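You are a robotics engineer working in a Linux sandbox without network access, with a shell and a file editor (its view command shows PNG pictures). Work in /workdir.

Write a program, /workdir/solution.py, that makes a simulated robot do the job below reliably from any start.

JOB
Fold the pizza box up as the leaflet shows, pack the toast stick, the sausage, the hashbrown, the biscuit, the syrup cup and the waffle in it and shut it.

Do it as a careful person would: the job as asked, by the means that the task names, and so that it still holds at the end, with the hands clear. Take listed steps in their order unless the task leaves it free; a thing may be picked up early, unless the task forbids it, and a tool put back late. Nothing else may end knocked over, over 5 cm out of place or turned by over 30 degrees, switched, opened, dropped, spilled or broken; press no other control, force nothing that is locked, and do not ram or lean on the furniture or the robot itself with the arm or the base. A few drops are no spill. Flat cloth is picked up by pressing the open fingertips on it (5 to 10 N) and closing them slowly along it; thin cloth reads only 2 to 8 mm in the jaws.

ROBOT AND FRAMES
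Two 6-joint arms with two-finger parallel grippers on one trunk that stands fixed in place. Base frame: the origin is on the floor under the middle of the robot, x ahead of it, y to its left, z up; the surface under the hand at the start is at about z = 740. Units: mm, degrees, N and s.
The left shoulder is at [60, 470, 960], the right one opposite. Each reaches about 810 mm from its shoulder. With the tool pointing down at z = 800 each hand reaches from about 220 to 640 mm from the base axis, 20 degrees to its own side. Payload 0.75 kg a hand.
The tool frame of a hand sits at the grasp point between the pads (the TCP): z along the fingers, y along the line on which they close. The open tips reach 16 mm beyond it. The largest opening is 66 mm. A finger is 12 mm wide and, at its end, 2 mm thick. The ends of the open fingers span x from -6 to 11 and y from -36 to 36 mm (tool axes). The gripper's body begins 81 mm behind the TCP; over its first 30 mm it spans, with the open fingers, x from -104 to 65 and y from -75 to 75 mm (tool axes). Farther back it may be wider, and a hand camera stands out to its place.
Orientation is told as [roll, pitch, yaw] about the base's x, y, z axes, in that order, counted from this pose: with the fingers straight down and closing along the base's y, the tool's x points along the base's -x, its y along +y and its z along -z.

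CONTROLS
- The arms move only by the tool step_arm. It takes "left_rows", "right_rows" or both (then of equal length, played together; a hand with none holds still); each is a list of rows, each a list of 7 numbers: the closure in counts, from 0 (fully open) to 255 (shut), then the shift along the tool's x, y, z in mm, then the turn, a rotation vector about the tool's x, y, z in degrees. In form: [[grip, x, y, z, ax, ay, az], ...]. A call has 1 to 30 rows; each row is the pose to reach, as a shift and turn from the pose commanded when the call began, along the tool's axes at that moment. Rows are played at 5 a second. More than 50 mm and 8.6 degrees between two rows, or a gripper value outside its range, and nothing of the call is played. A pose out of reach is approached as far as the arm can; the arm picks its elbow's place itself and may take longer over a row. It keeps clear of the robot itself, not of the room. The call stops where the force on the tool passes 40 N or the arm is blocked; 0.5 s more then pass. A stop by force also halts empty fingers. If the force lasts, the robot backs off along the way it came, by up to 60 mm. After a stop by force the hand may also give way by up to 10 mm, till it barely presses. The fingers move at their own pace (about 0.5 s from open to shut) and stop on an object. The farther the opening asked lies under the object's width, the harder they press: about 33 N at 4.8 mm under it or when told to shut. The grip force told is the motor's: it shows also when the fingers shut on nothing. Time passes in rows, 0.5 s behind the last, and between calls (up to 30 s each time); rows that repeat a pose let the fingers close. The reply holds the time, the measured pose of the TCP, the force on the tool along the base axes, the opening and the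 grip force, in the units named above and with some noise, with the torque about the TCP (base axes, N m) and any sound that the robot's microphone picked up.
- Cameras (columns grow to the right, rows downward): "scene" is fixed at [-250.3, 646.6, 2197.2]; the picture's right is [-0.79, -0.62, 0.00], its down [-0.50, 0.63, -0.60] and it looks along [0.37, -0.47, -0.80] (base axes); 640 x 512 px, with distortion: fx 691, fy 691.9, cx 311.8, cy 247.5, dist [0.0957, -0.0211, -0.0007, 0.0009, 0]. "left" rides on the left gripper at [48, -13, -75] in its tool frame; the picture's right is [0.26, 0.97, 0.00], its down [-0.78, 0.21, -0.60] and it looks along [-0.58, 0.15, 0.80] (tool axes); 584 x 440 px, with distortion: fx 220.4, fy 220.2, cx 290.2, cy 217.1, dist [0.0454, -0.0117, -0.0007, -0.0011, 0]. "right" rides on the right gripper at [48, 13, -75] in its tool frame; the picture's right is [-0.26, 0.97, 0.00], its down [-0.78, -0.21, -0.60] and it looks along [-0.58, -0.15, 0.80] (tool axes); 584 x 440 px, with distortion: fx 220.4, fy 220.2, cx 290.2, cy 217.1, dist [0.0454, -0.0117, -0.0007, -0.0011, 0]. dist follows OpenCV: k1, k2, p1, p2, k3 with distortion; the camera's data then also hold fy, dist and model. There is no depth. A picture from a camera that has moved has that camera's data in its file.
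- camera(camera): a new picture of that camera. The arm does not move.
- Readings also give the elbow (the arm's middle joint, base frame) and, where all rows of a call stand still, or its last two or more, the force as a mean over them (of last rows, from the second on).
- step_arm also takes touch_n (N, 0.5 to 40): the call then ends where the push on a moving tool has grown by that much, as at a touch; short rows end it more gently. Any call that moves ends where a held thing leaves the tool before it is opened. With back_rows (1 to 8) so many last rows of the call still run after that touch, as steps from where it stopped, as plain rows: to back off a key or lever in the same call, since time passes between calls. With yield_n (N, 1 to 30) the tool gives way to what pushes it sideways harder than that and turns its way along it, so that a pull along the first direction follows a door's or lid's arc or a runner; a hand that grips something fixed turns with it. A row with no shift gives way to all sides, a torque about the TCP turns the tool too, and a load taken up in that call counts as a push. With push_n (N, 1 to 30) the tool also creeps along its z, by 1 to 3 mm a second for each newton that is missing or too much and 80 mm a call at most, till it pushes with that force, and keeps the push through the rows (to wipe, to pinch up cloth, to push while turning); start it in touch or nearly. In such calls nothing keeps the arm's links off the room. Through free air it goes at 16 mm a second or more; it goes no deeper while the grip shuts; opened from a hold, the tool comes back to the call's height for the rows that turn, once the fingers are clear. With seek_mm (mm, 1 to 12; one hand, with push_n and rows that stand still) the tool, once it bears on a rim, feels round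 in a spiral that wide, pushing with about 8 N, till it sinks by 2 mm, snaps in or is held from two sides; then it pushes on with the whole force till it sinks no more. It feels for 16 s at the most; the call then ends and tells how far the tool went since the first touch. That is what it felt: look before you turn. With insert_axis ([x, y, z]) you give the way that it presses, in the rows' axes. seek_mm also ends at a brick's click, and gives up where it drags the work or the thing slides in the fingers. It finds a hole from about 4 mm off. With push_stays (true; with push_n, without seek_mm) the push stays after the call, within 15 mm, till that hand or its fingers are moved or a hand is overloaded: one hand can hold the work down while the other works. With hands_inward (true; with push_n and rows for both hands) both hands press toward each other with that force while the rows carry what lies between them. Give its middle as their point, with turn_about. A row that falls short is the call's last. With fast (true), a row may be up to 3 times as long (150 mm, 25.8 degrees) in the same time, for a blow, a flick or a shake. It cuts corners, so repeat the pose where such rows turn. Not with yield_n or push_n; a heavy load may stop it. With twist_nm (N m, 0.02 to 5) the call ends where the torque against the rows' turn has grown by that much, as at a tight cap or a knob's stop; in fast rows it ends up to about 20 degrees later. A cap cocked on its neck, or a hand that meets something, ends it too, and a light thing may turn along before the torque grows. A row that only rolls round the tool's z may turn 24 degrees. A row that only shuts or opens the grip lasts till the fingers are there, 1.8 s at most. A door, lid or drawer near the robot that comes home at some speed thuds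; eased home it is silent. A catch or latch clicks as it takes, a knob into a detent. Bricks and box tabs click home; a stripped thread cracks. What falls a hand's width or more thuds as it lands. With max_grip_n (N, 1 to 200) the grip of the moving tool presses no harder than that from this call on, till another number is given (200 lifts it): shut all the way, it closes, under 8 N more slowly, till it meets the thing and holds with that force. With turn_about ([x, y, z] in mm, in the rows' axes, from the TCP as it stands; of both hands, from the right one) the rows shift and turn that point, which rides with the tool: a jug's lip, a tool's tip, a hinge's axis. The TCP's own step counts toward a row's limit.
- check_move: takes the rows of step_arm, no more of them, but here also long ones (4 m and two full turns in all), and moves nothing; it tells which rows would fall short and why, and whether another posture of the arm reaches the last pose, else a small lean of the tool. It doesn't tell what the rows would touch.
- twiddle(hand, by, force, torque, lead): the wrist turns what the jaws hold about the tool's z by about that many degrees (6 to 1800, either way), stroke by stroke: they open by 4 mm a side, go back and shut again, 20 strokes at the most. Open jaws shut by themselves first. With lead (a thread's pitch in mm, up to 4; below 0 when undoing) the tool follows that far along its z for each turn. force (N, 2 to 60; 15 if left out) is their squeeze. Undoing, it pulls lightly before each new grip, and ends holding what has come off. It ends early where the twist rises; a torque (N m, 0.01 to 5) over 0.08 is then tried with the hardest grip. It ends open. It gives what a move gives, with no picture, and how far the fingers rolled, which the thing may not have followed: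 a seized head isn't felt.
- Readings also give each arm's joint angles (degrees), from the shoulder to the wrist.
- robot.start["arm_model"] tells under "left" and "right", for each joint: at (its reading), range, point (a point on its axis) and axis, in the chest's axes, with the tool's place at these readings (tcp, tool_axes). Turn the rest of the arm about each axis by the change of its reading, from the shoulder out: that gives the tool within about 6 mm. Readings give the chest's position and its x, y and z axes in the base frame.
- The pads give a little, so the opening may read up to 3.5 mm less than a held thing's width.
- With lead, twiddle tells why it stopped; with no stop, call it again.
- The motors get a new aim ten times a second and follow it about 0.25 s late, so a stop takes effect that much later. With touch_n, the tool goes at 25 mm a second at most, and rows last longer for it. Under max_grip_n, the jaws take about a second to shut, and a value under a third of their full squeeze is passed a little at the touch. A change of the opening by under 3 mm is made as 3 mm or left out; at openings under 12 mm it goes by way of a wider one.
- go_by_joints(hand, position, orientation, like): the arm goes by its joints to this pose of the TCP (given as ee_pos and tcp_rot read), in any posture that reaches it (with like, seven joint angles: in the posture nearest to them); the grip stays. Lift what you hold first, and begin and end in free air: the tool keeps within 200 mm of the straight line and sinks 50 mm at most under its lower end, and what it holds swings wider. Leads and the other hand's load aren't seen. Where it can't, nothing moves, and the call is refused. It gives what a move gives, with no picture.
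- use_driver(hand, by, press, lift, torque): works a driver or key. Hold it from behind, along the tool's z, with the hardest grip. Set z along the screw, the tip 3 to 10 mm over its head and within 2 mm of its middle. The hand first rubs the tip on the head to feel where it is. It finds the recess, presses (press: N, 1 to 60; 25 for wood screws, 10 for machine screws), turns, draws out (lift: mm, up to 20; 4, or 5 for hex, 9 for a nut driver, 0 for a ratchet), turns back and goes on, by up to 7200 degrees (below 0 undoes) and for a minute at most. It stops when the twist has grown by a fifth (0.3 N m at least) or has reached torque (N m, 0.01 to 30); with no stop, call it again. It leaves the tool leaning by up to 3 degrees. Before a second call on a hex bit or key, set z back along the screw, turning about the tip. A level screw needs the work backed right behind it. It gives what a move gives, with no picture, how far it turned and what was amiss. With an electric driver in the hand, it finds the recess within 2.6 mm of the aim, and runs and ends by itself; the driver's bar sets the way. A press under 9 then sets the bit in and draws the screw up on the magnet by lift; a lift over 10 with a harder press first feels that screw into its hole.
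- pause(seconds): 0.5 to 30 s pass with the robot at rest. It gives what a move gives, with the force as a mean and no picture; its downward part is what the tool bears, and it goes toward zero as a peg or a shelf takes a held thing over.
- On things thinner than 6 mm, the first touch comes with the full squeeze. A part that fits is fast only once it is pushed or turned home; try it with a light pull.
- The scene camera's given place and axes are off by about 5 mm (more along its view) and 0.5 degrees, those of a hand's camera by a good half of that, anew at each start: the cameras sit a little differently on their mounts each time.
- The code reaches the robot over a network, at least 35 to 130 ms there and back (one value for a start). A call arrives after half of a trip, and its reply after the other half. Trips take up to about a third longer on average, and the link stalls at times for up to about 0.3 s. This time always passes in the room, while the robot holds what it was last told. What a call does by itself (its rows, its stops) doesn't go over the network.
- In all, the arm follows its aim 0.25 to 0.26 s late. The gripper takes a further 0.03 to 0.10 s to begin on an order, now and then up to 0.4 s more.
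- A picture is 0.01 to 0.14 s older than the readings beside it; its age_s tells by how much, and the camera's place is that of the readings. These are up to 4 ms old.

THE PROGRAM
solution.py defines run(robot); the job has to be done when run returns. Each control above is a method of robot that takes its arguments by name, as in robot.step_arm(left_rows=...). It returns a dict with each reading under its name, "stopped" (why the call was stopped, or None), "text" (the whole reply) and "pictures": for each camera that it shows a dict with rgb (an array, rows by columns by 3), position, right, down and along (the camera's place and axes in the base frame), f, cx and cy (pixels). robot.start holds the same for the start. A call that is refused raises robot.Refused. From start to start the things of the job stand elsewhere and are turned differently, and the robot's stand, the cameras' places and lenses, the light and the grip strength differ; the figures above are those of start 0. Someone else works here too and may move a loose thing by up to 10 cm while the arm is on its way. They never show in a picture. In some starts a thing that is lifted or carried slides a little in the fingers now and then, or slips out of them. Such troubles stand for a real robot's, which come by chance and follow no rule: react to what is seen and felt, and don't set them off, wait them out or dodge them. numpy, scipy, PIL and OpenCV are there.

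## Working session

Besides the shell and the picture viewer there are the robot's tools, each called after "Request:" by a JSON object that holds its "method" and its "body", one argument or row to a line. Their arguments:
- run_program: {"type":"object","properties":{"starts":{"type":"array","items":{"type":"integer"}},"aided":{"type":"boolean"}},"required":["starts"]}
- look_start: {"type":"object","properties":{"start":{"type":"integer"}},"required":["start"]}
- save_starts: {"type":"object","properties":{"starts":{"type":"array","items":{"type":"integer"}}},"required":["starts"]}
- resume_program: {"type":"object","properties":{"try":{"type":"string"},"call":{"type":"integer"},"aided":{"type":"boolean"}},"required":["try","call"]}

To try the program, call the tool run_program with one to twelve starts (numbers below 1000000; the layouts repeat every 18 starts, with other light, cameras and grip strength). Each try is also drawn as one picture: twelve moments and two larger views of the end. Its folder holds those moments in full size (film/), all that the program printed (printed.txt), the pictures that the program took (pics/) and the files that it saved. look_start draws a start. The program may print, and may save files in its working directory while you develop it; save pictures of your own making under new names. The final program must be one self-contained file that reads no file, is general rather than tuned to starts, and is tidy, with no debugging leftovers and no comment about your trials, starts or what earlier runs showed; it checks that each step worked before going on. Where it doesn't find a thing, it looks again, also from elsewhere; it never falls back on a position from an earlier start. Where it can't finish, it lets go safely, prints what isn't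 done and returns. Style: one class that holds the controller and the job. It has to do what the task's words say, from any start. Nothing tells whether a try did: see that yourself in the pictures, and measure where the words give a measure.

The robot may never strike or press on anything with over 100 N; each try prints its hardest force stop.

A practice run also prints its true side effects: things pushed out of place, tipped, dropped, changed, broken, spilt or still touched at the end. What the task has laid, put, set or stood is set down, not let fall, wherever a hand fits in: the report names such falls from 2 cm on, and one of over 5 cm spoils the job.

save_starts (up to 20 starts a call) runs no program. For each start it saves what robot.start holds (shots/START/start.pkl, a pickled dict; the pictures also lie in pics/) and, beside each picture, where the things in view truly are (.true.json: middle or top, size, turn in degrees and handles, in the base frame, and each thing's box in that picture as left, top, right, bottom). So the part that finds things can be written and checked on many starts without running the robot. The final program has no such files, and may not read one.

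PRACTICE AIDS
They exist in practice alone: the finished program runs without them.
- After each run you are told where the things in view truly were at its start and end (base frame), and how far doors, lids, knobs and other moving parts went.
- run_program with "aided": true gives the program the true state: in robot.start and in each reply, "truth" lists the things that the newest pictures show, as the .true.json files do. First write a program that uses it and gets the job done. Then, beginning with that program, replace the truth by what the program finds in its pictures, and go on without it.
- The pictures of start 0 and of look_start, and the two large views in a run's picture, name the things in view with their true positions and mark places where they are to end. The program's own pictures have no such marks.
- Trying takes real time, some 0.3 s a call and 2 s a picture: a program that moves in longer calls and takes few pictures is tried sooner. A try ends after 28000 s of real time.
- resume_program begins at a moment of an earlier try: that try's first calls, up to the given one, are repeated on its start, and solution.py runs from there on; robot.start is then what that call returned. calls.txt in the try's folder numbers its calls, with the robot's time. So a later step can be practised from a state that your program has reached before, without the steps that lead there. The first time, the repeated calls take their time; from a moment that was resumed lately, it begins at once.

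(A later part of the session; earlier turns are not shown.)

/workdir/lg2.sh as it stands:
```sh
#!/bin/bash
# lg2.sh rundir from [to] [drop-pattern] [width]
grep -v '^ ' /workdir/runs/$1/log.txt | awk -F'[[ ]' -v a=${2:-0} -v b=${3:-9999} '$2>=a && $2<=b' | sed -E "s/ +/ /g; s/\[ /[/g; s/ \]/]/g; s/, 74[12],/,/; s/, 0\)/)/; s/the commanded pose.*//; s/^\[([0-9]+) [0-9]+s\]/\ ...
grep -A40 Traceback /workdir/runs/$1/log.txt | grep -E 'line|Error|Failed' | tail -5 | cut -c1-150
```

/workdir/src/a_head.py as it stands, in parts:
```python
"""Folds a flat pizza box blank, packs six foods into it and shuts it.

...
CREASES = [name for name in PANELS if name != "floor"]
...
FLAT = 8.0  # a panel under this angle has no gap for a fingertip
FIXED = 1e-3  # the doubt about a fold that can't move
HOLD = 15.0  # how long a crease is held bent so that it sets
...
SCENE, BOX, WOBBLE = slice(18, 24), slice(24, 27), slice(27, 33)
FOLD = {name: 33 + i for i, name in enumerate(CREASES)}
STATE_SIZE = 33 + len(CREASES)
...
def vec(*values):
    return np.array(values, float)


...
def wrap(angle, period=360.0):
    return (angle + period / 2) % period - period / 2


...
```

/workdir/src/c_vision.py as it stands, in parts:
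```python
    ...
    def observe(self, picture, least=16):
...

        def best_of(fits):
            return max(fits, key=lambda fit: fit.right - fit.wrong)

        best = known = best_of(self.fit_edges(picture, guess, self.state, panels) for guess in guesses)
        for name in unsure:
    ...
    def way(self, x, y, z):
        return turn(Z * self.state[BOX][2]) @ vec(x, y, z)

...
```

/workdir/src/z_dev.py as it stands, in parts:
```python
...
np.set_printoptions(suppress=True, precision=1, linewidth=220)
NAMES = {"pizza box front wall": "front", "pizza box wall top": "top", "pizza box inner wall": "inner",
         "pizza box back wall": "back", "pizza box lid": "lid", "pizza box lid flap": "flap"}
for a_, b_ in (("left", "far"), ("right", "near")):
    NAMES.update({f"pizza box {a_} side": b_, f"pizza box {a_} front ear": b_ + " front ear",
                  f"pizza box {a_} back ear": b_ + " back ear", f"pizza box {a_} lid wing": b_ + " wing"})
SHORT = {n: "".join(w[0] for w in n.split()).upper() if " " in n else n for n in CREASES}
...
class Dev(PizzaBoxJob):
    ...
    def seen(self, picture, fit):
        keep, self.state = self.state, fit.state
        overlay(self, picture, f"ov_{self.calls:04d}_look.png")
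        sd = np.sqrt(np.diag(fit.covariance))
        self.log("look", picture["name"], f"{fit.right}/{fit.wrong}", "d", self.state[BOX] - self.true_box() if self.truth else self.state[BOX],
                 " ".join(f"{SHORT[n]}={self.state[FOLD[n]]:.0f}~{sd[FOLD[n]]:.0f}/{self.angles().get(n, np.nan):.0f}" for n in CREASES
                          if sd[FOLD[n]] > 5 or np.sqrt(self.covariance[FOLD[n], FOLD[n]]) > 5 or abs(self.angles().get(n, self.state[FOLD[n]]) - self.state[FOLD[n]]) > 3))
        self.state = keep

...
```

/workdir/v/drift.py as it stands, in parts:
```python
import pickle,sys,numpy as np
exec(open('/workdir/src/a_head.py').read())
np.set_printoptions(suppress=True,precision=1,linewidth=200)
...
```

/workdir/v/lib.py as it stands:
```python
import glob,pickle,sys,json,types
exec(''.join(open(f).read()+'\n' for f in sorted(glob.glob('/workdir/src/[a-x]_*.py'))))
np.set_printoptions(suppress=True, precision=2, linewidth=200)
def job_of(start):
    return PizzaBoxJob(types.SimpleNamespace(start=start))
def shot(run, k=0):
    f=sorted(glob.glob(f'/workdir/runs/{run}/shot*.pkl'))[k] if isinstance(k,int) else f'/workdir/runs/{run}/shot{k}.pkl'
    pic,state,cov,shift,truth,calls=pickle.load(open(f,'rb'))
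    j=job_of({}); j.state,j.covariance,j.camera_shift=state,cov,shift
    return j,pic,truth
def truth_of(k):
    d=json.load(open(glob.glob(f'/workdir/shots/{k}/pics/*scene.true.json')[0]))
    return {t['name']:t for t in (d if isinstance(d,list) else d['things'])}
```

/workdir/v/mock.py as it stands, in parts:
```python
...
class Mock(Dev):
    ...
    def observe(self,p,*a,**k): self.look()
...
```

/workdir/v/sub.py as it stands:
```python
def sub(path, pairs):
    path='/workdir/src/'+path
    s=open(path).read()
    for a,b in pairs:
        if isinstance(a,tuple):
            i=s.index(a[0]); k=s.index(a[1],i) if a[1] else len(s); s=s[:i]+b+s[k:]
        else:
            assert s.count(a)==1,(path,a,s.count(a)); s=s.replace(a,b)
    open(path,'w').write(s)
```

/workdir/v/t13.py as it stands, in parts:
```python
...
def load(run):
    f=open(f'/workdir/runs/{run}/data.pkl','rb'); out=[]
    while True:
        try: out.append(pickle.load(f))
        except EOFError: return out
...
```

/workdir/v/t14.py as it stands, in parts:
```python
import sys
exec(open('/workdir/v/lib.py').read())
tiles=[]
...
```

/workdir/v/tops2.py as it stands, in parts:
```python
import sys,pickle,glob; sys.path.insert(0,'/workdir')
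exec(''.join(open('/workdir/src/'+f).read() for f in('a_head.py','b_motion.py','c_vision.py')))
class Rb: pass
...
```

View /workdir/v/a.png

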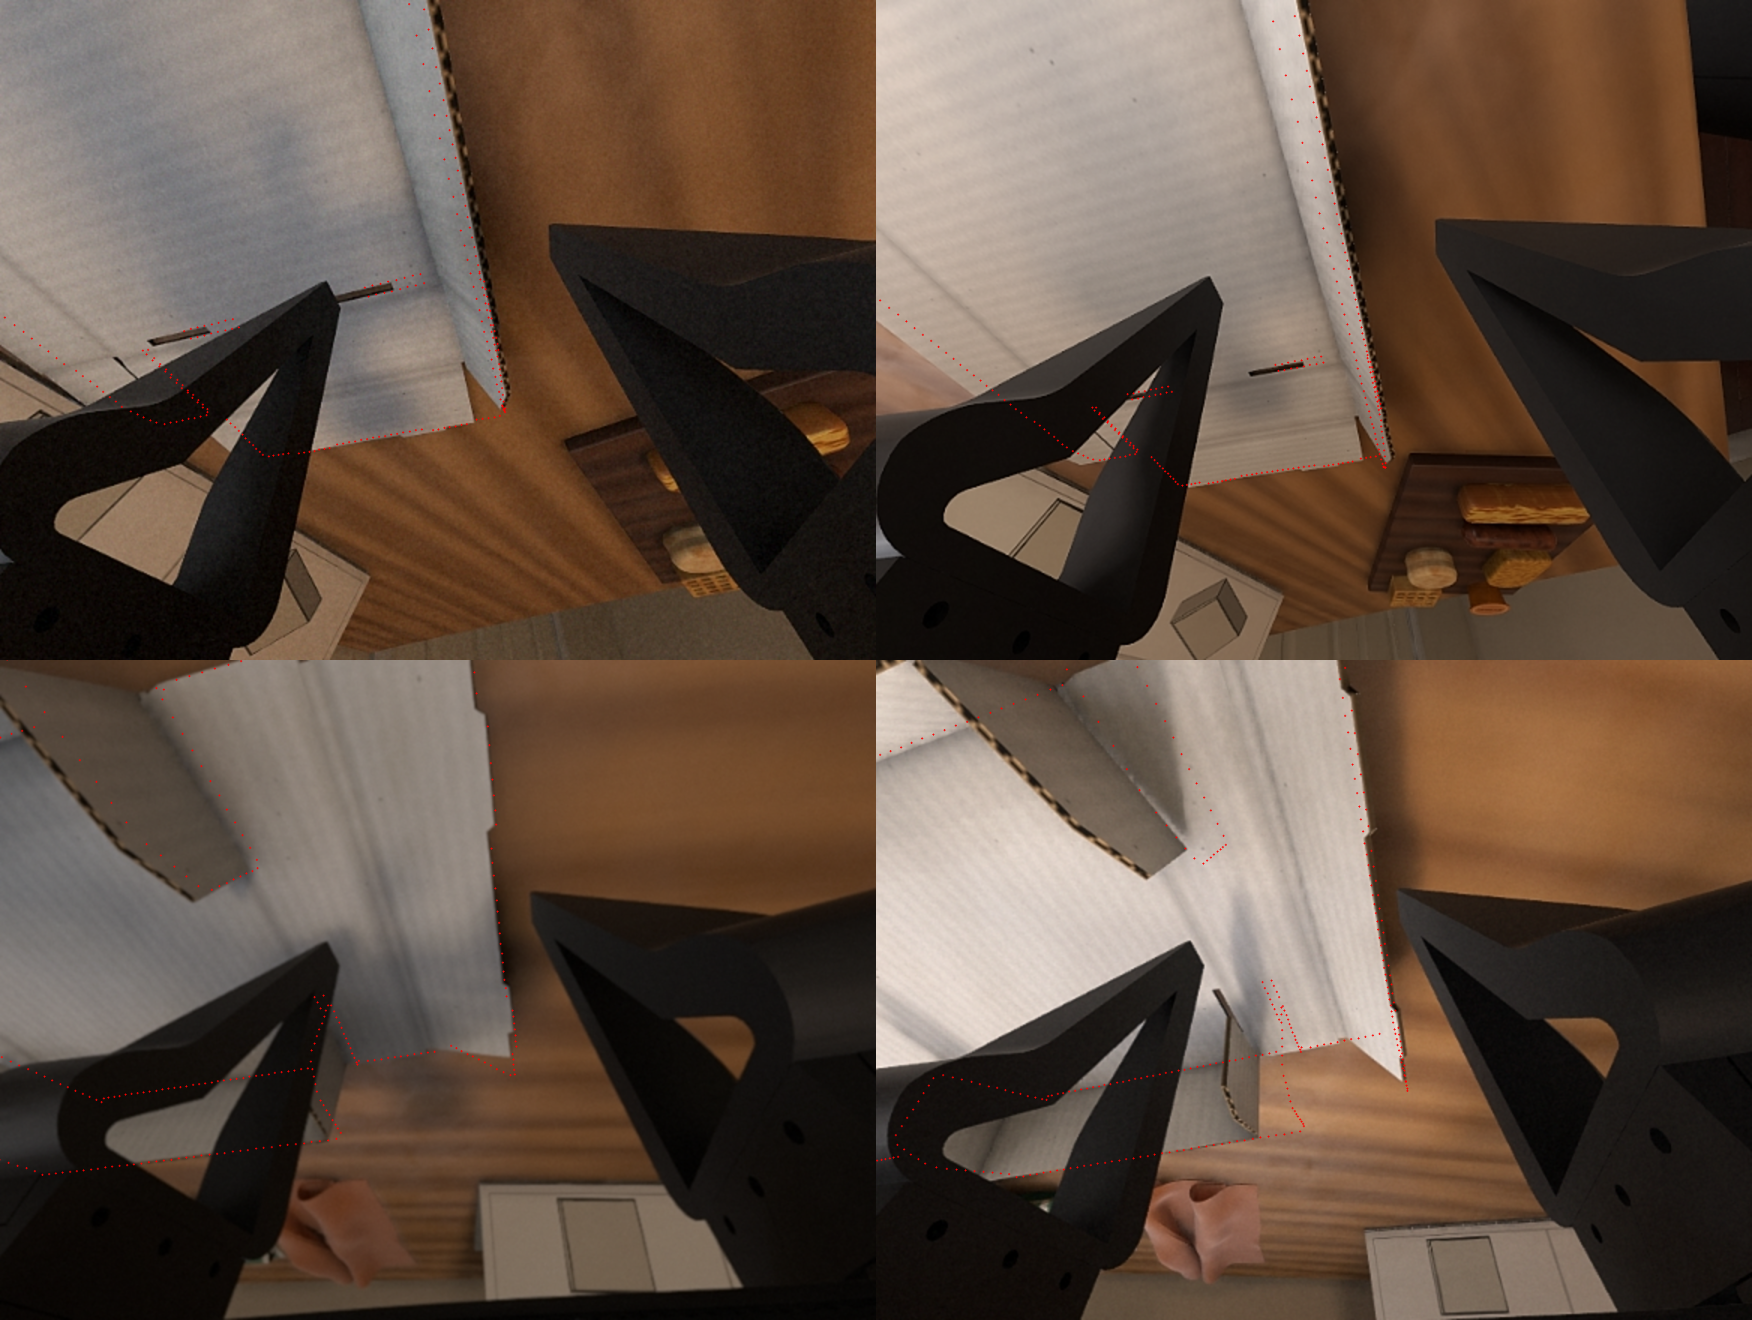

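```bash
cd /workdir; cp -r src src_old14; cat > v/t20.py <<'E'
"""all candidate fits for shots with an unsure fold: (right, wrong, d2, angle, box error)"""
exec(open('/workdir/v/lib.py').read())
import time,multiprocessing as mp
cv2.setNumThreads(1)
NAMES = {"pizza box front wall": "front", "pizza box wall top": "top", "pizza box inner wall": "inner","pizza box lid flap": "flap"}
for a_, b_ in (("left", "far"), ("right", "near")):
    NAMES.update({f"pizza box {a_} side": b_, f"pizza box {a_} lid wing": b_ + " wing"})
def one(f):
    pic,state,cov,shift,truth,calls=pickle.load(open(f,'rb'))
    if pic['name']!='right': return
    sd=np.sqrt(np.diag(cov))
    un=[n for n in CREASES if sd[FOLD[n]]>10]
    if len(un)!=1 or un[0] not in NAMES.values() or sd[BOX][0]>20: return
    import os
    if not os.path.exists(f.replace('shot','ov_').replace('.pkl','_look.png')): return
    n=un[0]
    j=job_of({}); j.state,j.covariance,j.camera_shift=state,cov,shift
    j.seen=lambda *a:None
    t=[v for k,v in truth.items() if NAMES.get(k)==n]
    if not t or t[0]['call']!=calls: return
    tb=truth['pizza box']; tb=vec(*tb['centre'][:2],wrap(tb['yaw']-180))
    prior=state.copy()
    try: j.observe(pic)
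    except Failed: return f,n,prior[FOLD[n]],np.nan,t[0]['now'],prior[BOX]-tb,prior[BOX]*np.nan,state[BOX][2]
    return f,n,prior[FOLD[n]],j.state[FOLD[n]],t[0]['now'],prior[BOX]-tb,j.state[BOX]-tb,state[BOX][2]
fs=sorted(f for r in sys.argv[2:] for f in glob.glob(f'/workdir/runs/{r}/shot*.pkl'))
t0=time.time()
with mp.Pool(2) as p: res=[r for r in p.map(one,fs,chunksize=4) if r]
pickle.dump(res,open(f'/workdir/v/{sys.argv[1]}.pkl','wb'))
print(len(res),'shots',round(time.time()-t0),'s; off by >8:',sum(not abs(r[3]-r[4])<=8 for r in res))
E
export OMP_NUM_THREADS=1 OPENBLAS_NUM_THREADS=1; python3 v/t20.py base '077_*'; cat > v/t21.py <<'E'
import pickle,sys,numpy as np
res=pickle.load(open(f'/workdir/v/{sys.argv[1]}.pkl','rb'))
for f,n,p,e,t,db,eb,yaw in res:
    c,s=np.cos(np.radians(yaw)),np.sin(np.radians(yaw))
    loc=lambda v:(c*v[0]+s*v[1],-s*v[0]+c*v[1])
    k=1 if n in('inner','flap') else 0
    if not abs(e-t)<=8 : print(f[23:26],f[-8:-4],n,f'prior {p:.0f} est {e:.0f} true {t:.0f} | box across prior {loc(db)[k]:.0f} est {loc(eb)[k]:.0f}')
for grp in (('near','far'),('inner',)):
    k=1 if 'inner' in grp else 0
    d=[ (np.cos(np.radians(r[7]))*r[5][0]+np.sin(np.radians(r[7]))*r[5][1],-np.sin(np.radians(r[7]))*r[5][0]+np.cos(np.radians(r[7]))*r[5][1])[k] for r in res if r[1] in grp]
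    print(grp,len(d),np.percentile(d,[2,10,50,90,98]).round(1))
E
python3 v/t21.py base
```

```text
219 shots 192 s; off by >8: 42
217 0111 far prior 53 est 100 true 68 | box across prior 9 est 25
219 0348 inner prior 39 est 10 true 22 | box across prior 15 est 5
220 0278 inner prior 44 est 36 true 26 | box across prior 4 est -2
224 0137 near prior 52 est 93 true 70 | box across prior -13 est -15
224 0258 inner prior 40 est 39 true 21 | box across prior 12 est 7
224 0287 inner prior 49 est 92 true 68 | box across prior 12 est 13
225 0057 near prior 54 est 93 true 67 | box across prior -11 est -17
226 0297 inner prior 40 est 41 true 16 | box across prior 19 est 14
226 0311 inner prior 60 est 65 true 18 | box across prior 25 est 54
226 0328 inner prior 24 est nan true 10 | box across prior 45 est nan
226 0373 inner prior 50 est 41 true 29 | box across prior 17 est 9
226 0387 inner prior 60 est 96 true 56 | box across prior 13 est 32
227 0238 inner prior 41 est 46 true 22 | box across prior 15 est 11
227 0248 inner prior 88 est 88 true 31 | box across prior 25 est 25
227 0267 inner prior 24 est nan true 18 | box across prior 26 est nan
227 0281 inner prior 39 est 38 true 25 | box across prior 5 est 5
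227 0294 inner prior 60 est nan true 30 | box across prior 18 est nan
228 0145 near prior 51 est 93 true 70 | box across prior -10 est -18
229 0134 far prior 92 est 7 true 68 | box across prior 6 est -2
229 0188 far prior 92 est -17 true 86 | box across prior 1 est -1
229 0204 far prior 7 est 69 true 22 | box across prior -26 est -27
229 0263 far prior 60 est -21 true 67 | box across prior 3 est -2
229 0290 far prior 92 est -13 true 85 | box across prior 1 est -2
229 0320 far prior 44 est nan true 21 | box across prior 30 est nan
229 0350 far prior 59 est -16 true 63 | box across prior 4 est -2
229 0517 inner prior 58 est nan true 15 | box across prior 21 est nan
229 0534 inner prior 38 est 7 true 22 | box across prior 7 est -3
229 0576 inner prior 60 est 94 true 60 | box across prior 12 est 26
230 0057 near prior 50 est 95 true 70 | box across prior -17 est -21
230 0237 inner prior 34 est 15 true 6 | box across prior 12 est 6
230 0266 inner prior 24 est 19 true 9 | box across prior 12 est 7
230 0280 inner prior 43 est 0 true 13 | box across prior 16 est 6
230 0308 inner prior 46 est 58 true 50 | box across prior 18 est 6
231 0290 inner prior 38 est 41 true 14 | box across prior 11 est 8
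231 0304 inner prior 60 est 28 true 19 | box across prior 11 est 0
231 0319 inner prior 52 est nan true 13 | box across prior 16 est nan
231 0338 inner prior 35 est -2 true 17 | box across prior 8 est -3
231 0369 inner prior 45 est 48 true 26 | box across prior 13 est 8
231 0399 inner prior 53 est 94 true 53 | box across prior 17 est 27
233 0263 inner prior 38 est nan true 15 | box across prior 16 est nan
233 0301 inner prior 42 est 42 true 27 | box across prior 17 est 11
233 0312 inner prior 60 est 93 true 55 | box across prior 18 est 33
('near', 'far') 116 [-23.7 -12.9   1.2  10.4  18.9]
('inner',) 92 [ 2.2  4.4 10.8 17.3 25.2]
```

```bash
cd /workdir; cat > v/t22.py <<'E'
import pickle,sys,numpy as np,glob
res=pickle.load(open('/workdir/v/base.pkl','rb'))
OUT={'near':(-1,0),'far':(1,0),'inner':(0,1),'flap':(0,-1),'near wing':(-1,0),'far wing':(1,0)}
rows={}
for f,n,p,e,t,db,eb,yaw in res:
    fs=sorted(glob.glob(f[:-12]+'ov_*_look.png')); cur=f[-8:-4]
    prev=[g[-13:-9] for g in fs if g[-13:-9]<cur][-1]
    a=pickle.load(open(f[:-8]+prev+'.pkl','rb')); b=pickle.load(open(f,'rb'))
    c,s=np.cos(np.radians(yaw)),np.sin(np.radians(yaw)); o=np.array([[c,-s],[s,c]])@OUT[n]; al=np.array([-o[1],o[0]])
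    true=np.array(b[4]['pizza box']['centre'][:2])-a[4]['pizza box']['centre'][:2]
    off=np.array([[c,-s],[s,c]])@[-3,-2]
    kind=('inner' if n=='inner' else 'side' if n in('near','far') else 'wing')+(' flat' if p>80 else ' leant' if t>52 else ' raise')
    rows.setdefault(kind,[]).append((true@o,true@al,(db[:2]-off)@o,(db[:2]-off)@al,t,db[2]))
for k,v in sorted(rows.items()):
    v=np.array(v); print(k,len(v)); 
    for i,l in enumerate(('true move out','true move along','prior err out','prior err along','angle','yaw err')): print('   ',l,np.percentile(v[:,i],[0,10,50,90,100]).round(0))
E
python3 v/t22.py
```

```text
inner flat 1
    true move out [-11. -11. -11. -11. -11.]
    true move along [2. 2. 2. 2. 2.]
    prior err out [27. 27. 27. 27. 27.]
    prior err along [3. 3. 3. 3. 3.]
    angle [31. 31. 31. 31. 31.]
    yaw err [-0. -0. -0. -0. -0.]
inner leant 11
    true move out [-17. -14.  -8.  -3.  -2.]
    true move along [-1. -0.  1.  2.  3.]
    prior err out [ 7.  8. 15. 19. 20.]
    prior err along [-15.  -8.   1.   3.   4.]
    angle [53. 55. 60. 68. 69.]
    yaw err [-1. -1.  0.  0.  0.]
inner raise 80
    true move out [-15. -10.  -4.  -1.   1.]
    true move along [-1. -0.  0.  8. 11.]
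    prior err out [ 2.  6. 12. 19. 47.]
    prior err along [-15. -13.   0.   3.   5.]
    angle [-2.  6. 15. 27. 50.]
    yaw err [-1. -1. -0.  2.  4.]
side flat 21
    true move out [-4. -3. -1.  0.  0.]
    true move along [-2. -1. -0.  0.  1.]
    prior err out [-14.  -1.   7.  12.  19.]
    prior err along [-7. -3.  2.  5. 11.]
    angle [68. 81. 85. 88. 88.]
    yaw err [-1. -1.  0.  0.  1.]
side leant 27
    true move out [-10.  -8.  -4.  -3.  -2.]
    true move along [-3. -3. -1.  0.  1.]
    prior err out [-12.  -1.   8.  14.  22.]
    prior err along [-6. -3.  1.  6. 13.]
    angle [63. 66. 70. 72. 73.]
    yaw err [-2. -1. -0.  0.  1.]
side raise 68
    true move out [-24.  -9.  -3.   0.  26.]
    true move along [-5. -3. -1.  1.  2.]
    prior err out [-24.  -1.   8.  15.  33.]
    prior err along [-7. -4.  1.  8. 14.]
    angle [ 2.  9. 22. 36. 46.]
    yaw err [-4. -1. -0.  1.  1.]
wing flat 2
    true move out [-1. -1. -1. -1. -1.]
    true move along [-1. -1.  1.  2.  2.]
    prior err out [-1. -0.  3.  6.  7.]
    prior err along [-1. -1. -0.  0.  0.]
    angle [97. 97. 97. 97. 97.]
    yaw err [0. 0. 0. 0. 0.]
wing leant 3
    true move out [-8. -7. -2. -2. -2.]
    true move along [0. 0. 0. 1. 1.]
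    prior err out [-2. -0.  7.  7.  7.]
    prior err along [-3. -2.  1.  2.  3.]
    angle [68. 70. 76. 79. 80.]
    yaw err [0. 0. 1. 1. 1.]
wing raise 6
    true move out [-4. -4. -3.  0.  1.]
    true move along [-2. -1.  0.  2.  3.]
    prior err out [-1. -0.  7.  8.  8.]
    prior err along [-1. -1.  1.  3.  4.]
    angle [13. 16. 28. 40. 42.]
    yaw err [-0. -0.  0.  0.  1.]
```

```bash
cd /workdir; python3 - <<'E'
exec(open('/workdir/v/sub.py').read())
sub('c_vision.py',[("""        def best_of(fits):
            return max(fits, key=lambda fit: fit.right - fit.wrong)
""","""        def best_of(fits):
            return max(fits, key=lambda fit: fit.right - fit.wrong - SURPRISE * (
                (fit.state - self.state) @ np.linalg.solve(self.covariance, fit.state - self.state)))
""")])
sub('a_head.py',[("FIXED = 1e-3 ","SURPRISE = 0.8  # how many edge points a fit must gain for each squared spread by which it departs from what was expected\nFIXED = 1e-3 ")])
s=open('v/t20.py').read()
s=s.replace("    prior=state.copy()\n","""    OUT={'near':(-1,0),'far':(1,0),'inner':(0,1),'flap':(0,-1),'near wing':(-1,0),'far wing':(1,0)}
    prev=[g[-13:-9] for g in sorted(glob.glob(f[:-12]+'ov_*_look.png')) if g[-13:-9]<f[-8:-4]][-1]
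    a=pickle.load(open(f[:-8]+prev+'.pkl','rb'))[4]
    pa=[v for k,v in a.items() if NAMES.get(k)==n][0]['now']; a=a['pizza box']
    state[BOX]=vec(*a['centre'][:2],wrap(a['yaw']-180)-0.4); state[BOX][:2]+=j.way(-3-4*OUT[n][0],-1-4*OUT[n][1],0)[:2]
    now=t[0]['now']
    state[FOLD[n]]=86+9*('wing' in n) if now>81 else (60 if n=='inner' else 70) if now>52 else max(pa,0)+(7 if n=='inner' else 14)
    cov[FOLD[n],:]=cov[:,FOLD[n]]=0; cov[FOLD[n],FOLD[n]]=11**2
    i=np.arange(STATE_SIZE)[BOX]; cov[i,i]-=vec(64-20,64-20,9-2.5)
    prior=state.copy()
""")
open('v/t20b.py','w').write(s)
E
export OMP_NUM_THREADS=1 OPENBLAS_NUM_THREADS=1; python3 v/t20b.py new '077_*'; python3 v/t21.py new
```

```text
219 shots 187 s; off by >8: 35
220 0031 near prior 14 est nan true 12 | box across prior -1 est nan
220 0043 near prior 26 est 48 true 30 | box across prior -2 est 2
220 0056 near prior 70 est 89 true 70 | box across prior -3 est -4
220 0067 near prior 86 est 98 true 88 | box across prior 1 est 4
220 0088 far prior 14 est nan true 6 | box across prior -6 est nan
220 0101 far prior 20 est nan true 23 | box across prior -6 est nan
220 0117 far prior 37 est nan true 39 | box across prior -3 est nan
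220 0133 far prior 70 est 40 true 72 | box across prior -5 est -7
220 0143 far prior 86 est 62 true 84 | box across prior -6 est -3
220 0226 inner prior 7 est 33 true 7 | box across prior -0 est 1
220 0239 inner prior 14 est 25 true 12 | box across prior 1 est -2
220 0252 inner prior 19 est 31 true 15 | box across prior -2 est -0
220 0266 inner prior 22 est 34 true 21 | box across prior 3 est 0
220 0278 inner prior 28 est 39 true 26 | box across prior -1 est -0
220 0306 inner prior 60 est 90 true 61 | box across prior 9 est 17
224 0258 inner prior 24 est 32 true 21 | box across prior 7 est 4
224 0287 inner prior 60 est 89 true 68 | box across prior 5 est 13
226 0253 inner prior 13 est -3 true 8 | box across prior 4 est 6
226 0267 inner prior 15 est -2 true 9 | box across prior 4 est 5
226 0297 inner prior 20 est nan true 16 | box across prior 5 est nan
226 0328 inner prior 26 est -1 true 10 | box across prior -3 est 1
226 0360 inner prior 22 est 4 true 20 | box across prior -5 est 2
227 0238 inner prior 24 est 40 true 22 | box across prior 10 est 8
227 0267 inner prior 38 est 28 true 18 | box across prior -4 est 4
229 0204 far prior 100 est 63 true 22 | box across prior -32 est -32
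229 0234 far prior 35 est 73 true 21 | box across prior -15 est -17
229 0307 far prior 99 est nan true 22 | box across prior -33 est nan
229 0320 far prior 36 est nan true 21 | box across prior 17 est nan
229 0517 inner prior 39 est 39 true 15 | box across prior 9 est 9
230 0134 far prior 70 est 90 true 81 | box across prior -4 est -6
231 0147 far prior 86 est 71 true 86 | box across prior -6 est -8
231 0290 inner prior 20 est 27 true 14 | box across prior 7 est 2
231 0319 inner prior 26 est 30 true 13 | box across prior 6 est 2
231 0369 inner prior 29 est 40 true 26 | box across prior 8 est 4
231 0399 inner prior 60 est 68 true 53 | box across prior 12 est 9
('near', 'far') 116 [-12.9  -7.   -2.9   1.7   3.2]
('inner',) 92 [-5.  -4.1 -0.7  5.8  9.5]
```

```bash
cd /workdir; ./lg2.sh 077_start220 328 396 'NBE|FBE|FW|NW|flap|back|lid|NFE|FFE|near|far' 150 | grep -vE 'look' | sed -E 's/ err \[[^]]*\]//; s/ gf [0-9.]+//' | head -48;  ./lg2.sh 077_start224 310 368 'NBE|FBE|FW|NW|flap|back|lid|NFE|FFE|near|far' 150 | grep -vE 'look' | sed -E 's/ err \[[^]]*\]//; s/ gf [0-9.]+//' | head -30
```

```text
330 MARK ready call 330
330 front 1 0 11.668892605566063
341 NOTE ['stopped in row 5 (left hand): the force on the tool passed its limit at 40 N (the readings are from after the stop); 
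343 RETRY close_front the arm stopped short: stopped in row 5 (left hand): the force on the tool passed its limit at 40 N (the readings are from after
350 place [0. 0. 0.] 82 67 now 82 room 15
351 MARK ready call 351
351 front 1 0 11.954687870497795
368 feel 165.0 [171.2 51.9] w 65.4 F [-1.9 4.4 9.9] (416,-227,9) inner=76
369 lift [169.8 52.] w 64.0 F [-0.2 2.2 24.4] (416,-227,9) top=-1 inner=80
370 lift [176.3 50.5] w 65.0 F [-2.5 8.3 18.9] (416,-227,9) top=-1 inner=72
371 lift [180.9 37.5] w 66.0 F [1.7 -3.7 -0.8] (416,-227,9) top=-1 inner=53
372 lift [166.9 49.2] w 66.0 F [-0.3 1. -0.2] (416,-227,9) top=-1 inner=53
375 feel 165.0 [178.2 35.8] w 66.0 F [0.4 -0.2 -0.4] (416,-227,9) top=-2 inner=24
376 lift [186. 5.] w 65.8 F [3. -4.4 0.2] (416,-227,9) top=-3 inner=4
377 lift [185.4 17.2] w 66.0 F [0.7 -1.5 0.1] (416,-227,9) top=-2 inner=23
378 lift [177.3 33.4] w 66.0 F [2.1 -2.7 -0.8] (416,-227,9) top=-2 inner=23
379 lift [164.8 43.9] w 66.0 F [0.1 -0.2 -0.9] (416,-227,9) top=-2 inner=23
382 feel 165.0 [177.5 36.3] w 66.0 F [0. 0.2 0.6] (416,-227,9) top=-2 inner=22
383 lift [186.9 7.6] w 65.9 F [0.9 -0.9 -0.1] (416,-227,9) top=-2 inner=9
384 lift [186. 18.8] w 66.0 F [-0.4 1.9 -0.5] (416,-227,9) top=-2 inner=22
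385 lift [180.8 33.] w 66.0 F [0.6 -0.2 -0.3] (416,-227,9) top=-2 inner=22
386 lift [165.1 49.4] w 66.0 F [-0.8 1.3 -0.2] (416,-227,9) top=-2 inner=22
389 feel 165.0 [178.7 34.8] w 66.0 F [-1.1 0.2 -0.5] (416,-227,9) top=-2 inner=21
390 lift [184.6 8.8] w 65.7 F [1.6 -2.3 0.1] (416,-227,9) top=-2 inner=11
391 lift [184.8 17.1] w 66.0 F [1.6 -3.4 -1.4] (416,-227,9) top=-2 inner=21
392 lift [178.7 35.2] w 66.0 F [-0.6 2.5 0.1] (416,-227,9) top=-2 inner=21
393 lift [164.5 45.9] w 66.0 F [1.4 -1.9 0.1] (416,-227,9) top=-2 inner=21
394 RETRY close_front the front wall doesn't come up
311 place [0. 0. 0.] 58 58 now 58 room 25
323 RETRY close_front the left hand's camera doesn't see the box
328 place [0. 0. 0.] 58 58 now 58 room 25
329 MARK ready call 329
329 front 1 0 9.867023694796863
340 feel 165.0 [168.5 -2.6] w 66.1 F [0.6 3. 0.4] (309,-256,-2) inner=74 top=1 front=1
341 lift [165.7 9.5] w 66.1 F [1.6 2.6 -2.] (309,-256,-2) inner=79 top=3 front=10
342 lift [156.3 23.7] w 66.1 F [1.6 1.3 0.1] (309,-256,-2) inner=101 top=5 front=4
343 lift [146.4 34.4] w 66.1 F [2.1 -1.2 -0.5] (309,-256,-2) inner=108 top=5 front=5
344 lift [137.6 39.2] w 66.1 F [-1.4 5.4 -0.5] (309,-256,-2) inner=113 top=6 front=6
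347 feel 165.0 [169. -2.7] w 66.1 F [-0.3 3. 1.1] (309,-256,-2) inner=74 top=2
348 lift [166.2 10.3] w 66.1 F [0.9 3.4 -1.2] (309,-256,-2) inner=78 top=3 front=9
349 lift [156.4 23.8] w 66.1 F [3.1 -2.3 -0.6] (309,-256,-2) inner=102 top=4 front=4
350 lift [146.6 35.] w 66.1 F [2.1 -0.4 -0.5] (309,-256,-2) inner=107 top=5 front=5
351 lift [138.3 38.2] w 66.1 F [0. 2.7 0.4] (309,-256,-2) inner=113 top=6 front=5
354 feel 165.0 [168.8 -2.8] w 66.1 F [0.4 1.5 0.7] (309,-256,-2) inner=75 top=2
355 lift [166.3 10.2] w 66.1 F [3.2 -0.4 -1.8] (309,-256,-2) inner=77 top=2 front=9
356 lift [158. 23.7] w 66.1 F [1.1 1.3 0.] (309,-256,-2) inner=99 top=4 front=4
357 lift [147.3 35.5] w 66.1 F [-0.1 2. -0.2] (309,-256,-2) inner=106 top=5 front=6
358 lift [138.1 39.2] w 66.1 F [-2.2 4.5 0.2] (309,-256,-2) inner=112 top=6 front=6
361 feel 165.0 [169.2 -2.1] w 66.1 F [-1.3 4.5 1.2] (309,-256,-2) inner=73 top=2
362 lift [165.4 11.1] w 66.1 F [2.6 -0.3 -1.5] (309,-256,-2) inner=80 top=3 front=10
363 lift [156.9 24.4] w 66.1 F [1.6 1.1 0.3] (309,-256,-2) inner=100 top=4 front=4
364 lift [147.8 34.9] w 66.1 F [0.7 0.6 0.6] (309,-256,-2) inner=106 top=5 front=5
365 lift [138.5 39.5] w 66.1 F [0.2 2.9 -0.5] (309,-256,-2) inner=112 top=6 front=6
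366 RETRY close_front the front wall doesn't come up
```

```bash
cd /workdir; for s in 217 219 225 226 227 228 230 231 233; do echo "== $s"; ./lg2.sh 077_start$s 0 600 'NBE|FBE|FW|NW|flap|back|lid|NFE|FFE|near|far' 150 | grep -E 'feel|lift|go \[149' | sed -E 's/ err \[[^]]*\]//; s/ gf [0-9.]+//; s/ w [0-9.]+//; s/\([0-9,-]*\)//; s/F \[[-0-9.]* ([-0-9.]*) ([-0-9.]*)\]/F\1,\2/; s/top=[-0-9]+//; s/inner=/i/; s/front=/f/; s/^[0-9]+ //; s/ +/ /g' | awk '/feel/{last=$0;next} {if(last)print last; last=""; print}' | head -13 | tr '\n' '|' | cut -c1-620; echo; done
```

```text
== 217
feel 153.0 [158.2 -0.1] F5.4,3.5 i58|lift [156.7 7.5] F3.4,-2.3 f8 i58|lift [155.1 14.] F7.,-1.5 f14 i58|lift [151. 25.4] F6.9,-0.8 f25 i58|lift [144.7 35.6] F9.4,3.6 f37 i58|feel 150.0 [150.9 0.3] F-0.5,0.5 f15 i58|go [149. 15. 33. 66.] [150.2 11.] F1.6,-1.5 f18 i58|

== 219
feel 153.0 [157.5 1.1] F4.4,-0.2 i87|lift [156.6 6.6] F6.8,-0.9 i87 f5|lift [155.6 13.3] F5.5,-2.5 i87 f12|lift [143.3 30.4] F-0.6,-1.3 i111 f3|lift [133.2 37.9] F1.8,0. i118 f4|feel 153.0 [157.2 1.7] F3.,0.5 i87 |lift [156.9 7.2] F2.3,-1.6 i87 f5|lift [155.4 14.4] F5.1,-1.5 i88 f11|lift [142.5 30.3] F0.4,-0.9 i112 f3|lift [131.4 36.] F1.3,0.6 i122 f2|feel 153.0 [157.4 0.8] F3.5,0.2 i87|lift [156.8 6.4] F3.3,-1.1 i87 f5|lift [155.9 14.5] F3.5,-3.4 i87 f10|

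== 225
feel 159.0 [163.9 -0.7] F4.1,0.2 i69|lift [162.9 8.1] F3.7,-0.9 f9 i69|lift [160.8 15.9] F1.1,-3.9 f16 i69|lift [155.2 28.7] F4.4,-1.8 f29 i69|lift [145.4 41.3] F5.2,2.6 f44 i69|feel 150.0 [151. 1.1] F-1.6,0.1 f18 i69|go [149. 15. 33. 66.] [150.2 11.3] F-0.5,-2.5 f24 i69|

== 226
feel 156.0 [161.9 1.3] F5.2,0.7 i56 f1|lift [160.6 8.7] F4.5,-1.2 i56 f8|lift [159.5 15.7] F3.7,-3.3 i56 f15|lift [155.2 26.8] F3.6,-3.3 i56 f26|lift [144.7 39.] F3.1,-2.9 i56 f42|feel 150.0 [153.3 1.5] F1.4,0.7 i56 f18|go [149. 15. 33. 66.] [152.4 11.6] F0.1,-1.4 i56 f19|

== 227
feel 159.0 [163.8 3.1] F4.,0.7 f2 i63|lift [162.4 10.] F2.7,-2.1 f9 i63|lift [161.5 17.] F1.8,-4.4 f15 i63|lift [155.9 31.] F2.5,-2.3 f30 i63|lift [145.3 43.2] F1.4,-1.9 f46 i63|feel 150.0 [150.9 3.6] F-2.4,-0.6 f20 i62|go [149. 15. 33. 66.] [150.3 13.7] F-0.8,-1.6 f23 i62|

== 228
feel 156.0 [160.6 -0.2] F8.5,2.4 i58 |lift [159.9 7.3] F2.7,-2.9 i58 f8|lift [158.1 13.9] F2.8,-2.5 i58 f14|lift [155.1 23.2] F4.1,-1.8 i58 f23|lift [144.8 38.4] F9.3,1.1 i58 f40|feel 150.0 [151.4 -0.2] F2.8,1.4 i58 f17|go [149. 15. 33. 66.] [151.3 10.4] F1.,-0.9 i58 f19|

== 230
feel 150.0 [153.7 -9.5] F1.7,0.6 f3 i83|lift [152.9 5.4] F-0.1,-3.7 f15 i82|lift [149.9 13.] F2.9,-2.6 f23 i82|lift [143.4 23.4] F1.4,-2.6 f35 i82|lift [134.5 32.2] F5.2,-2.4 f47 i82|feel 150.0 [152.3 -9.1] F2.6,0.5 f19 i82|go [149. 15. 33. 66.] [150.6 12.2] F1.8,-1.4 f22 i82|

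== 231
feel 153.0 [157.9 2.4] F5.,3. f2 i53|lift [157.1 10.] F1.2,-2.8 f8 i53|lift [156.6 15.] F1.7,-3.1 f13 i53|lift [153.3 25.2] F4.,-1.8 f23 i53|lift [144. 35.2] F2.4,-2.1 f38 i53|feel 150.0 [151.6 2.8] F2.2,7. f15 i53|go [149. 15. 33. 66.] [150.7 11.7] F-3.2,-1.2 f17 i53|

== 233
feel 150.0 [155.2 -1.9] F3.6,0.2 f2 i55|lift [152.4 8.9] F2.4,-2.2 f13 i55|lift [150.8 13.7] F5.,-2.4 f17 i55|lift [146.4 24.] F1.7,-3.7 f28 i55|lift [140.1 32.5] F4.7,-2.1 f38 i55|feel 150.0 [150.9 -1.4] F-1.1,-0.2 f16 i55|go [149. 15. 33. 66.] [150. 12.9] F-0.6,-1.7 f18 i55|
```

```bash
cd /workdir; for a in "220 400 520" "224 370 500"; do set -- $a; ./lg2.sh 077_start$1 $2 $3 'NBE|FBE|FW|NW|flap|back|lid|NFE|FFE|near|far' 150 | grep -vE 'push|feel' | sed -E 's/ err \[[^]]*\]//; s/ gf [0-9.]+//' | awk '/press/{n++; if(n%14!=1)next} {print}' | grep -vE 'go \[(142|123|107|101|98|95) ' | cut -c1-130 | head -24; done
```

```text
401 look right 152/5 d [8.1 2.4 0.5] 
401 place [0. 0. 0.] 85 67 now 85 room 16
402 MARK ready call 402
402 front 1 0 11.70293212015069
404 look left 54/3 d [8.2 2.8 0.5] inner=60~2/20
418 go [149. 15. 33. 66.] [147.5 11.2] w 66.0 F [-0.6 0.8 -0.7] (417,-226,9) inner=20
419 go [142. 25. 38. 66.] [141.5 28.1] w 66.0 F [3. -3.4 -0.7] (417,-226,9) inner=20
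420 go [133. 33. 42. 66.] [133.8 33.8] w 66.0 F [0.6 -2.5 -0.4] (417,-226,9) inner=20
421 go [123. 39. 46. 66.] [122.1 39.1] w 66.0 F [0.6 -1.8 0.] (417,-226,9) inner=20
422 go [114. 40. 50. 66.] [115.1 41.2] w 66.0 F [-0.7 1.6 -0.3] (417,-226,9) inner=20
423 go [107. 40. 53. 66.] [107.9 36.5] w 66.0 F [0. 0.9 0.] (417,-226,9) inner=20
424 go [103. 38. 54. 66.] [101.4 42.6] w 66.0 F [-1.6 3.1 0.2] (417,-226,9) inner=20
425 go [101. 38. 54. 66.] [95.3 41.8] w 66.0 F [-0.7 1.7 0.5] (417,-226,9)
426 go [98. 38. 54. 66.] [93.7 39.8] w 66.0 F [0.8 -2. -0.6] (417,-226,9)
427 go [95. 38. 54. 66.] [89.8 42.6] w 66.0 F [-1.4 1.3 -0.2] (417,-226,9)
428 go [92. 38. 54. 66.] [86.8 42.1] w 66.0 F [-0.5 1.4 0.3] (417,-226,9)
429 go [87. 35. 54. 66.] [79.5 38.5] w 66.0 F [0.1 1.4 0.3] (417,-226,9)
430 go [87. 33. 52. 54.] [84.7 23.4] w 54.1 F [1.1 -2.5 -0.8] (417,-226,9) inner=20
431 go [87. 32. 50. 45.] [80.3 31.7] w 45.1 F [2.2 -2.3 -2.1] (417,-226,9)
432 go [87. 31. 48. 38.] [80.3 34.2] w 37.1 F [-0.6 2. 0.] (417,-226,9) inner=20
433 go [87. 30. 48. 32.] [81.9 30.6] w 31.6 F [-1.3 2.3 1.5] (417,-226,9) inner=20
434 go [87. 30. 48. 26.] [82.8 28.3] w 25.7 F [-1.3 4.1 0.] (417,-226,9) inner=20
435 go [87. 30. 48. 21.] [84. 23.8] w 20.7 F [-1.3 2. 0.7] (417,-226,9) inner=20
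436 MARK clamped call 436
373 look right 131/0 d [-2.1 -2.4 -0.]~2/70
373 place [0. 0. 0.] 58 58 now 58 room 26
374 MARK ready call 374
374 front 1 0 10.020729842247528
376 look left 18/15 d [-2.3 -1.9 0.1] inner=91~1/71~2/70
388 lift [165. 10.8] w 66.1 F [1. 2.4 -1.8] (309,-257,-2) inner=83 top=3 front=10
389 lift [155.3 24.4] w 66.1 F [0.3 1.6 0.2] (309,-257,-2) inner=102 top=5 front=4
390 lift [146.8 33.1] w 66.1 F [-0.7 3.5 -1.] (309,-257,-2) inner=109 top=5 front=3
391 lift [136.6 38.2] w 66.1 F [-1.3 5.4 -0.1] (309,-257,-2) inner=114 top=6 front=6
395 lift [165.6 11.8] w 66.1 F [1.7 1.8 -2.1] (309,-257,-2) inner=76 top=2 front=11
396 lift [157. 24.9] w 66.1 F [-1.1 2.2 -0.3] (309,-257,-2) inner=100 top=4 front=4
397 lift [147.1 34.6] w 66.1 F [2.6 -1.5 0.2] (309,-257,-2) inner=106 top=5 front=6
398 lift [135.7 39.5] w 66.1 F [2.7 -2.9 0.1] (309,-257,-2) inner=114 top=6 front=5
407 go [149. 15. 33. 66.] [149.4 12.3] w 66.1 F [1.2 -0.7 0.1] (309,-257,-2) inner=47 top=-1 front=1
408 go [142. 25. 38. 66.] [140.8 24.8] w 66.1 F [1.6 -3.5 -0.8] (309,-257,-2) inner=47 top=-1 front=1
409 go [133. 33. 42. 66.] [134.1 32.4] w 66.1 F [3.7 -4.8 -1.9] (309,-257,-2) inner=47 top=-1 front=1
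410 go [123. 39. 46. 66.] [122. 41.4] w 66.1 F [-0.4 -1.3 0.2] (309,-257,-2) inner=47 top=-1 front=1
411 go [114. 40. 50. 66.] [114.9 40.9] w 66.1 F [-0.5 -0. -0.2] (309,-257,-2) inner=47 top=-1 front=1
412 go [107. 40. 53. 66.] [108.5 37.7] w 66.1 F [-1.3 1.8 0.2] (309,-257,-2) inner=47 top=-1 front=1
413 go [103. 38. 54. 66.] [100.7 41.7] w 66.1 F [1.3 -1.2 -1.2] (309,-257,-2) inner=47 top=-1 front=1
414 go [101. 38. 54. 66.] [93.5 42.1] w 66.1 F [0.7 -0.9 -0.3] (309,-257,-2) inner=47 top=-1 front=1
415 go [98. 38. 54. 66.] [92.2 42.1] w 66.1 F [-0.3 1.6 0.9] (309,-257,-2) inner=47 top=-1 front=1
416 go [95. 38. 54. 66.] [90.2 40.7] w 66.1 F [1.8 0.5 0.2] (309,-257,-2) inner=47 top=-1 front=1
417 go [92. 38. 54. 66.] [87.8 40.1] w 66.1 F [-1.6 2.8 0.4] (309,-257,-2) top=-1 front=1
```

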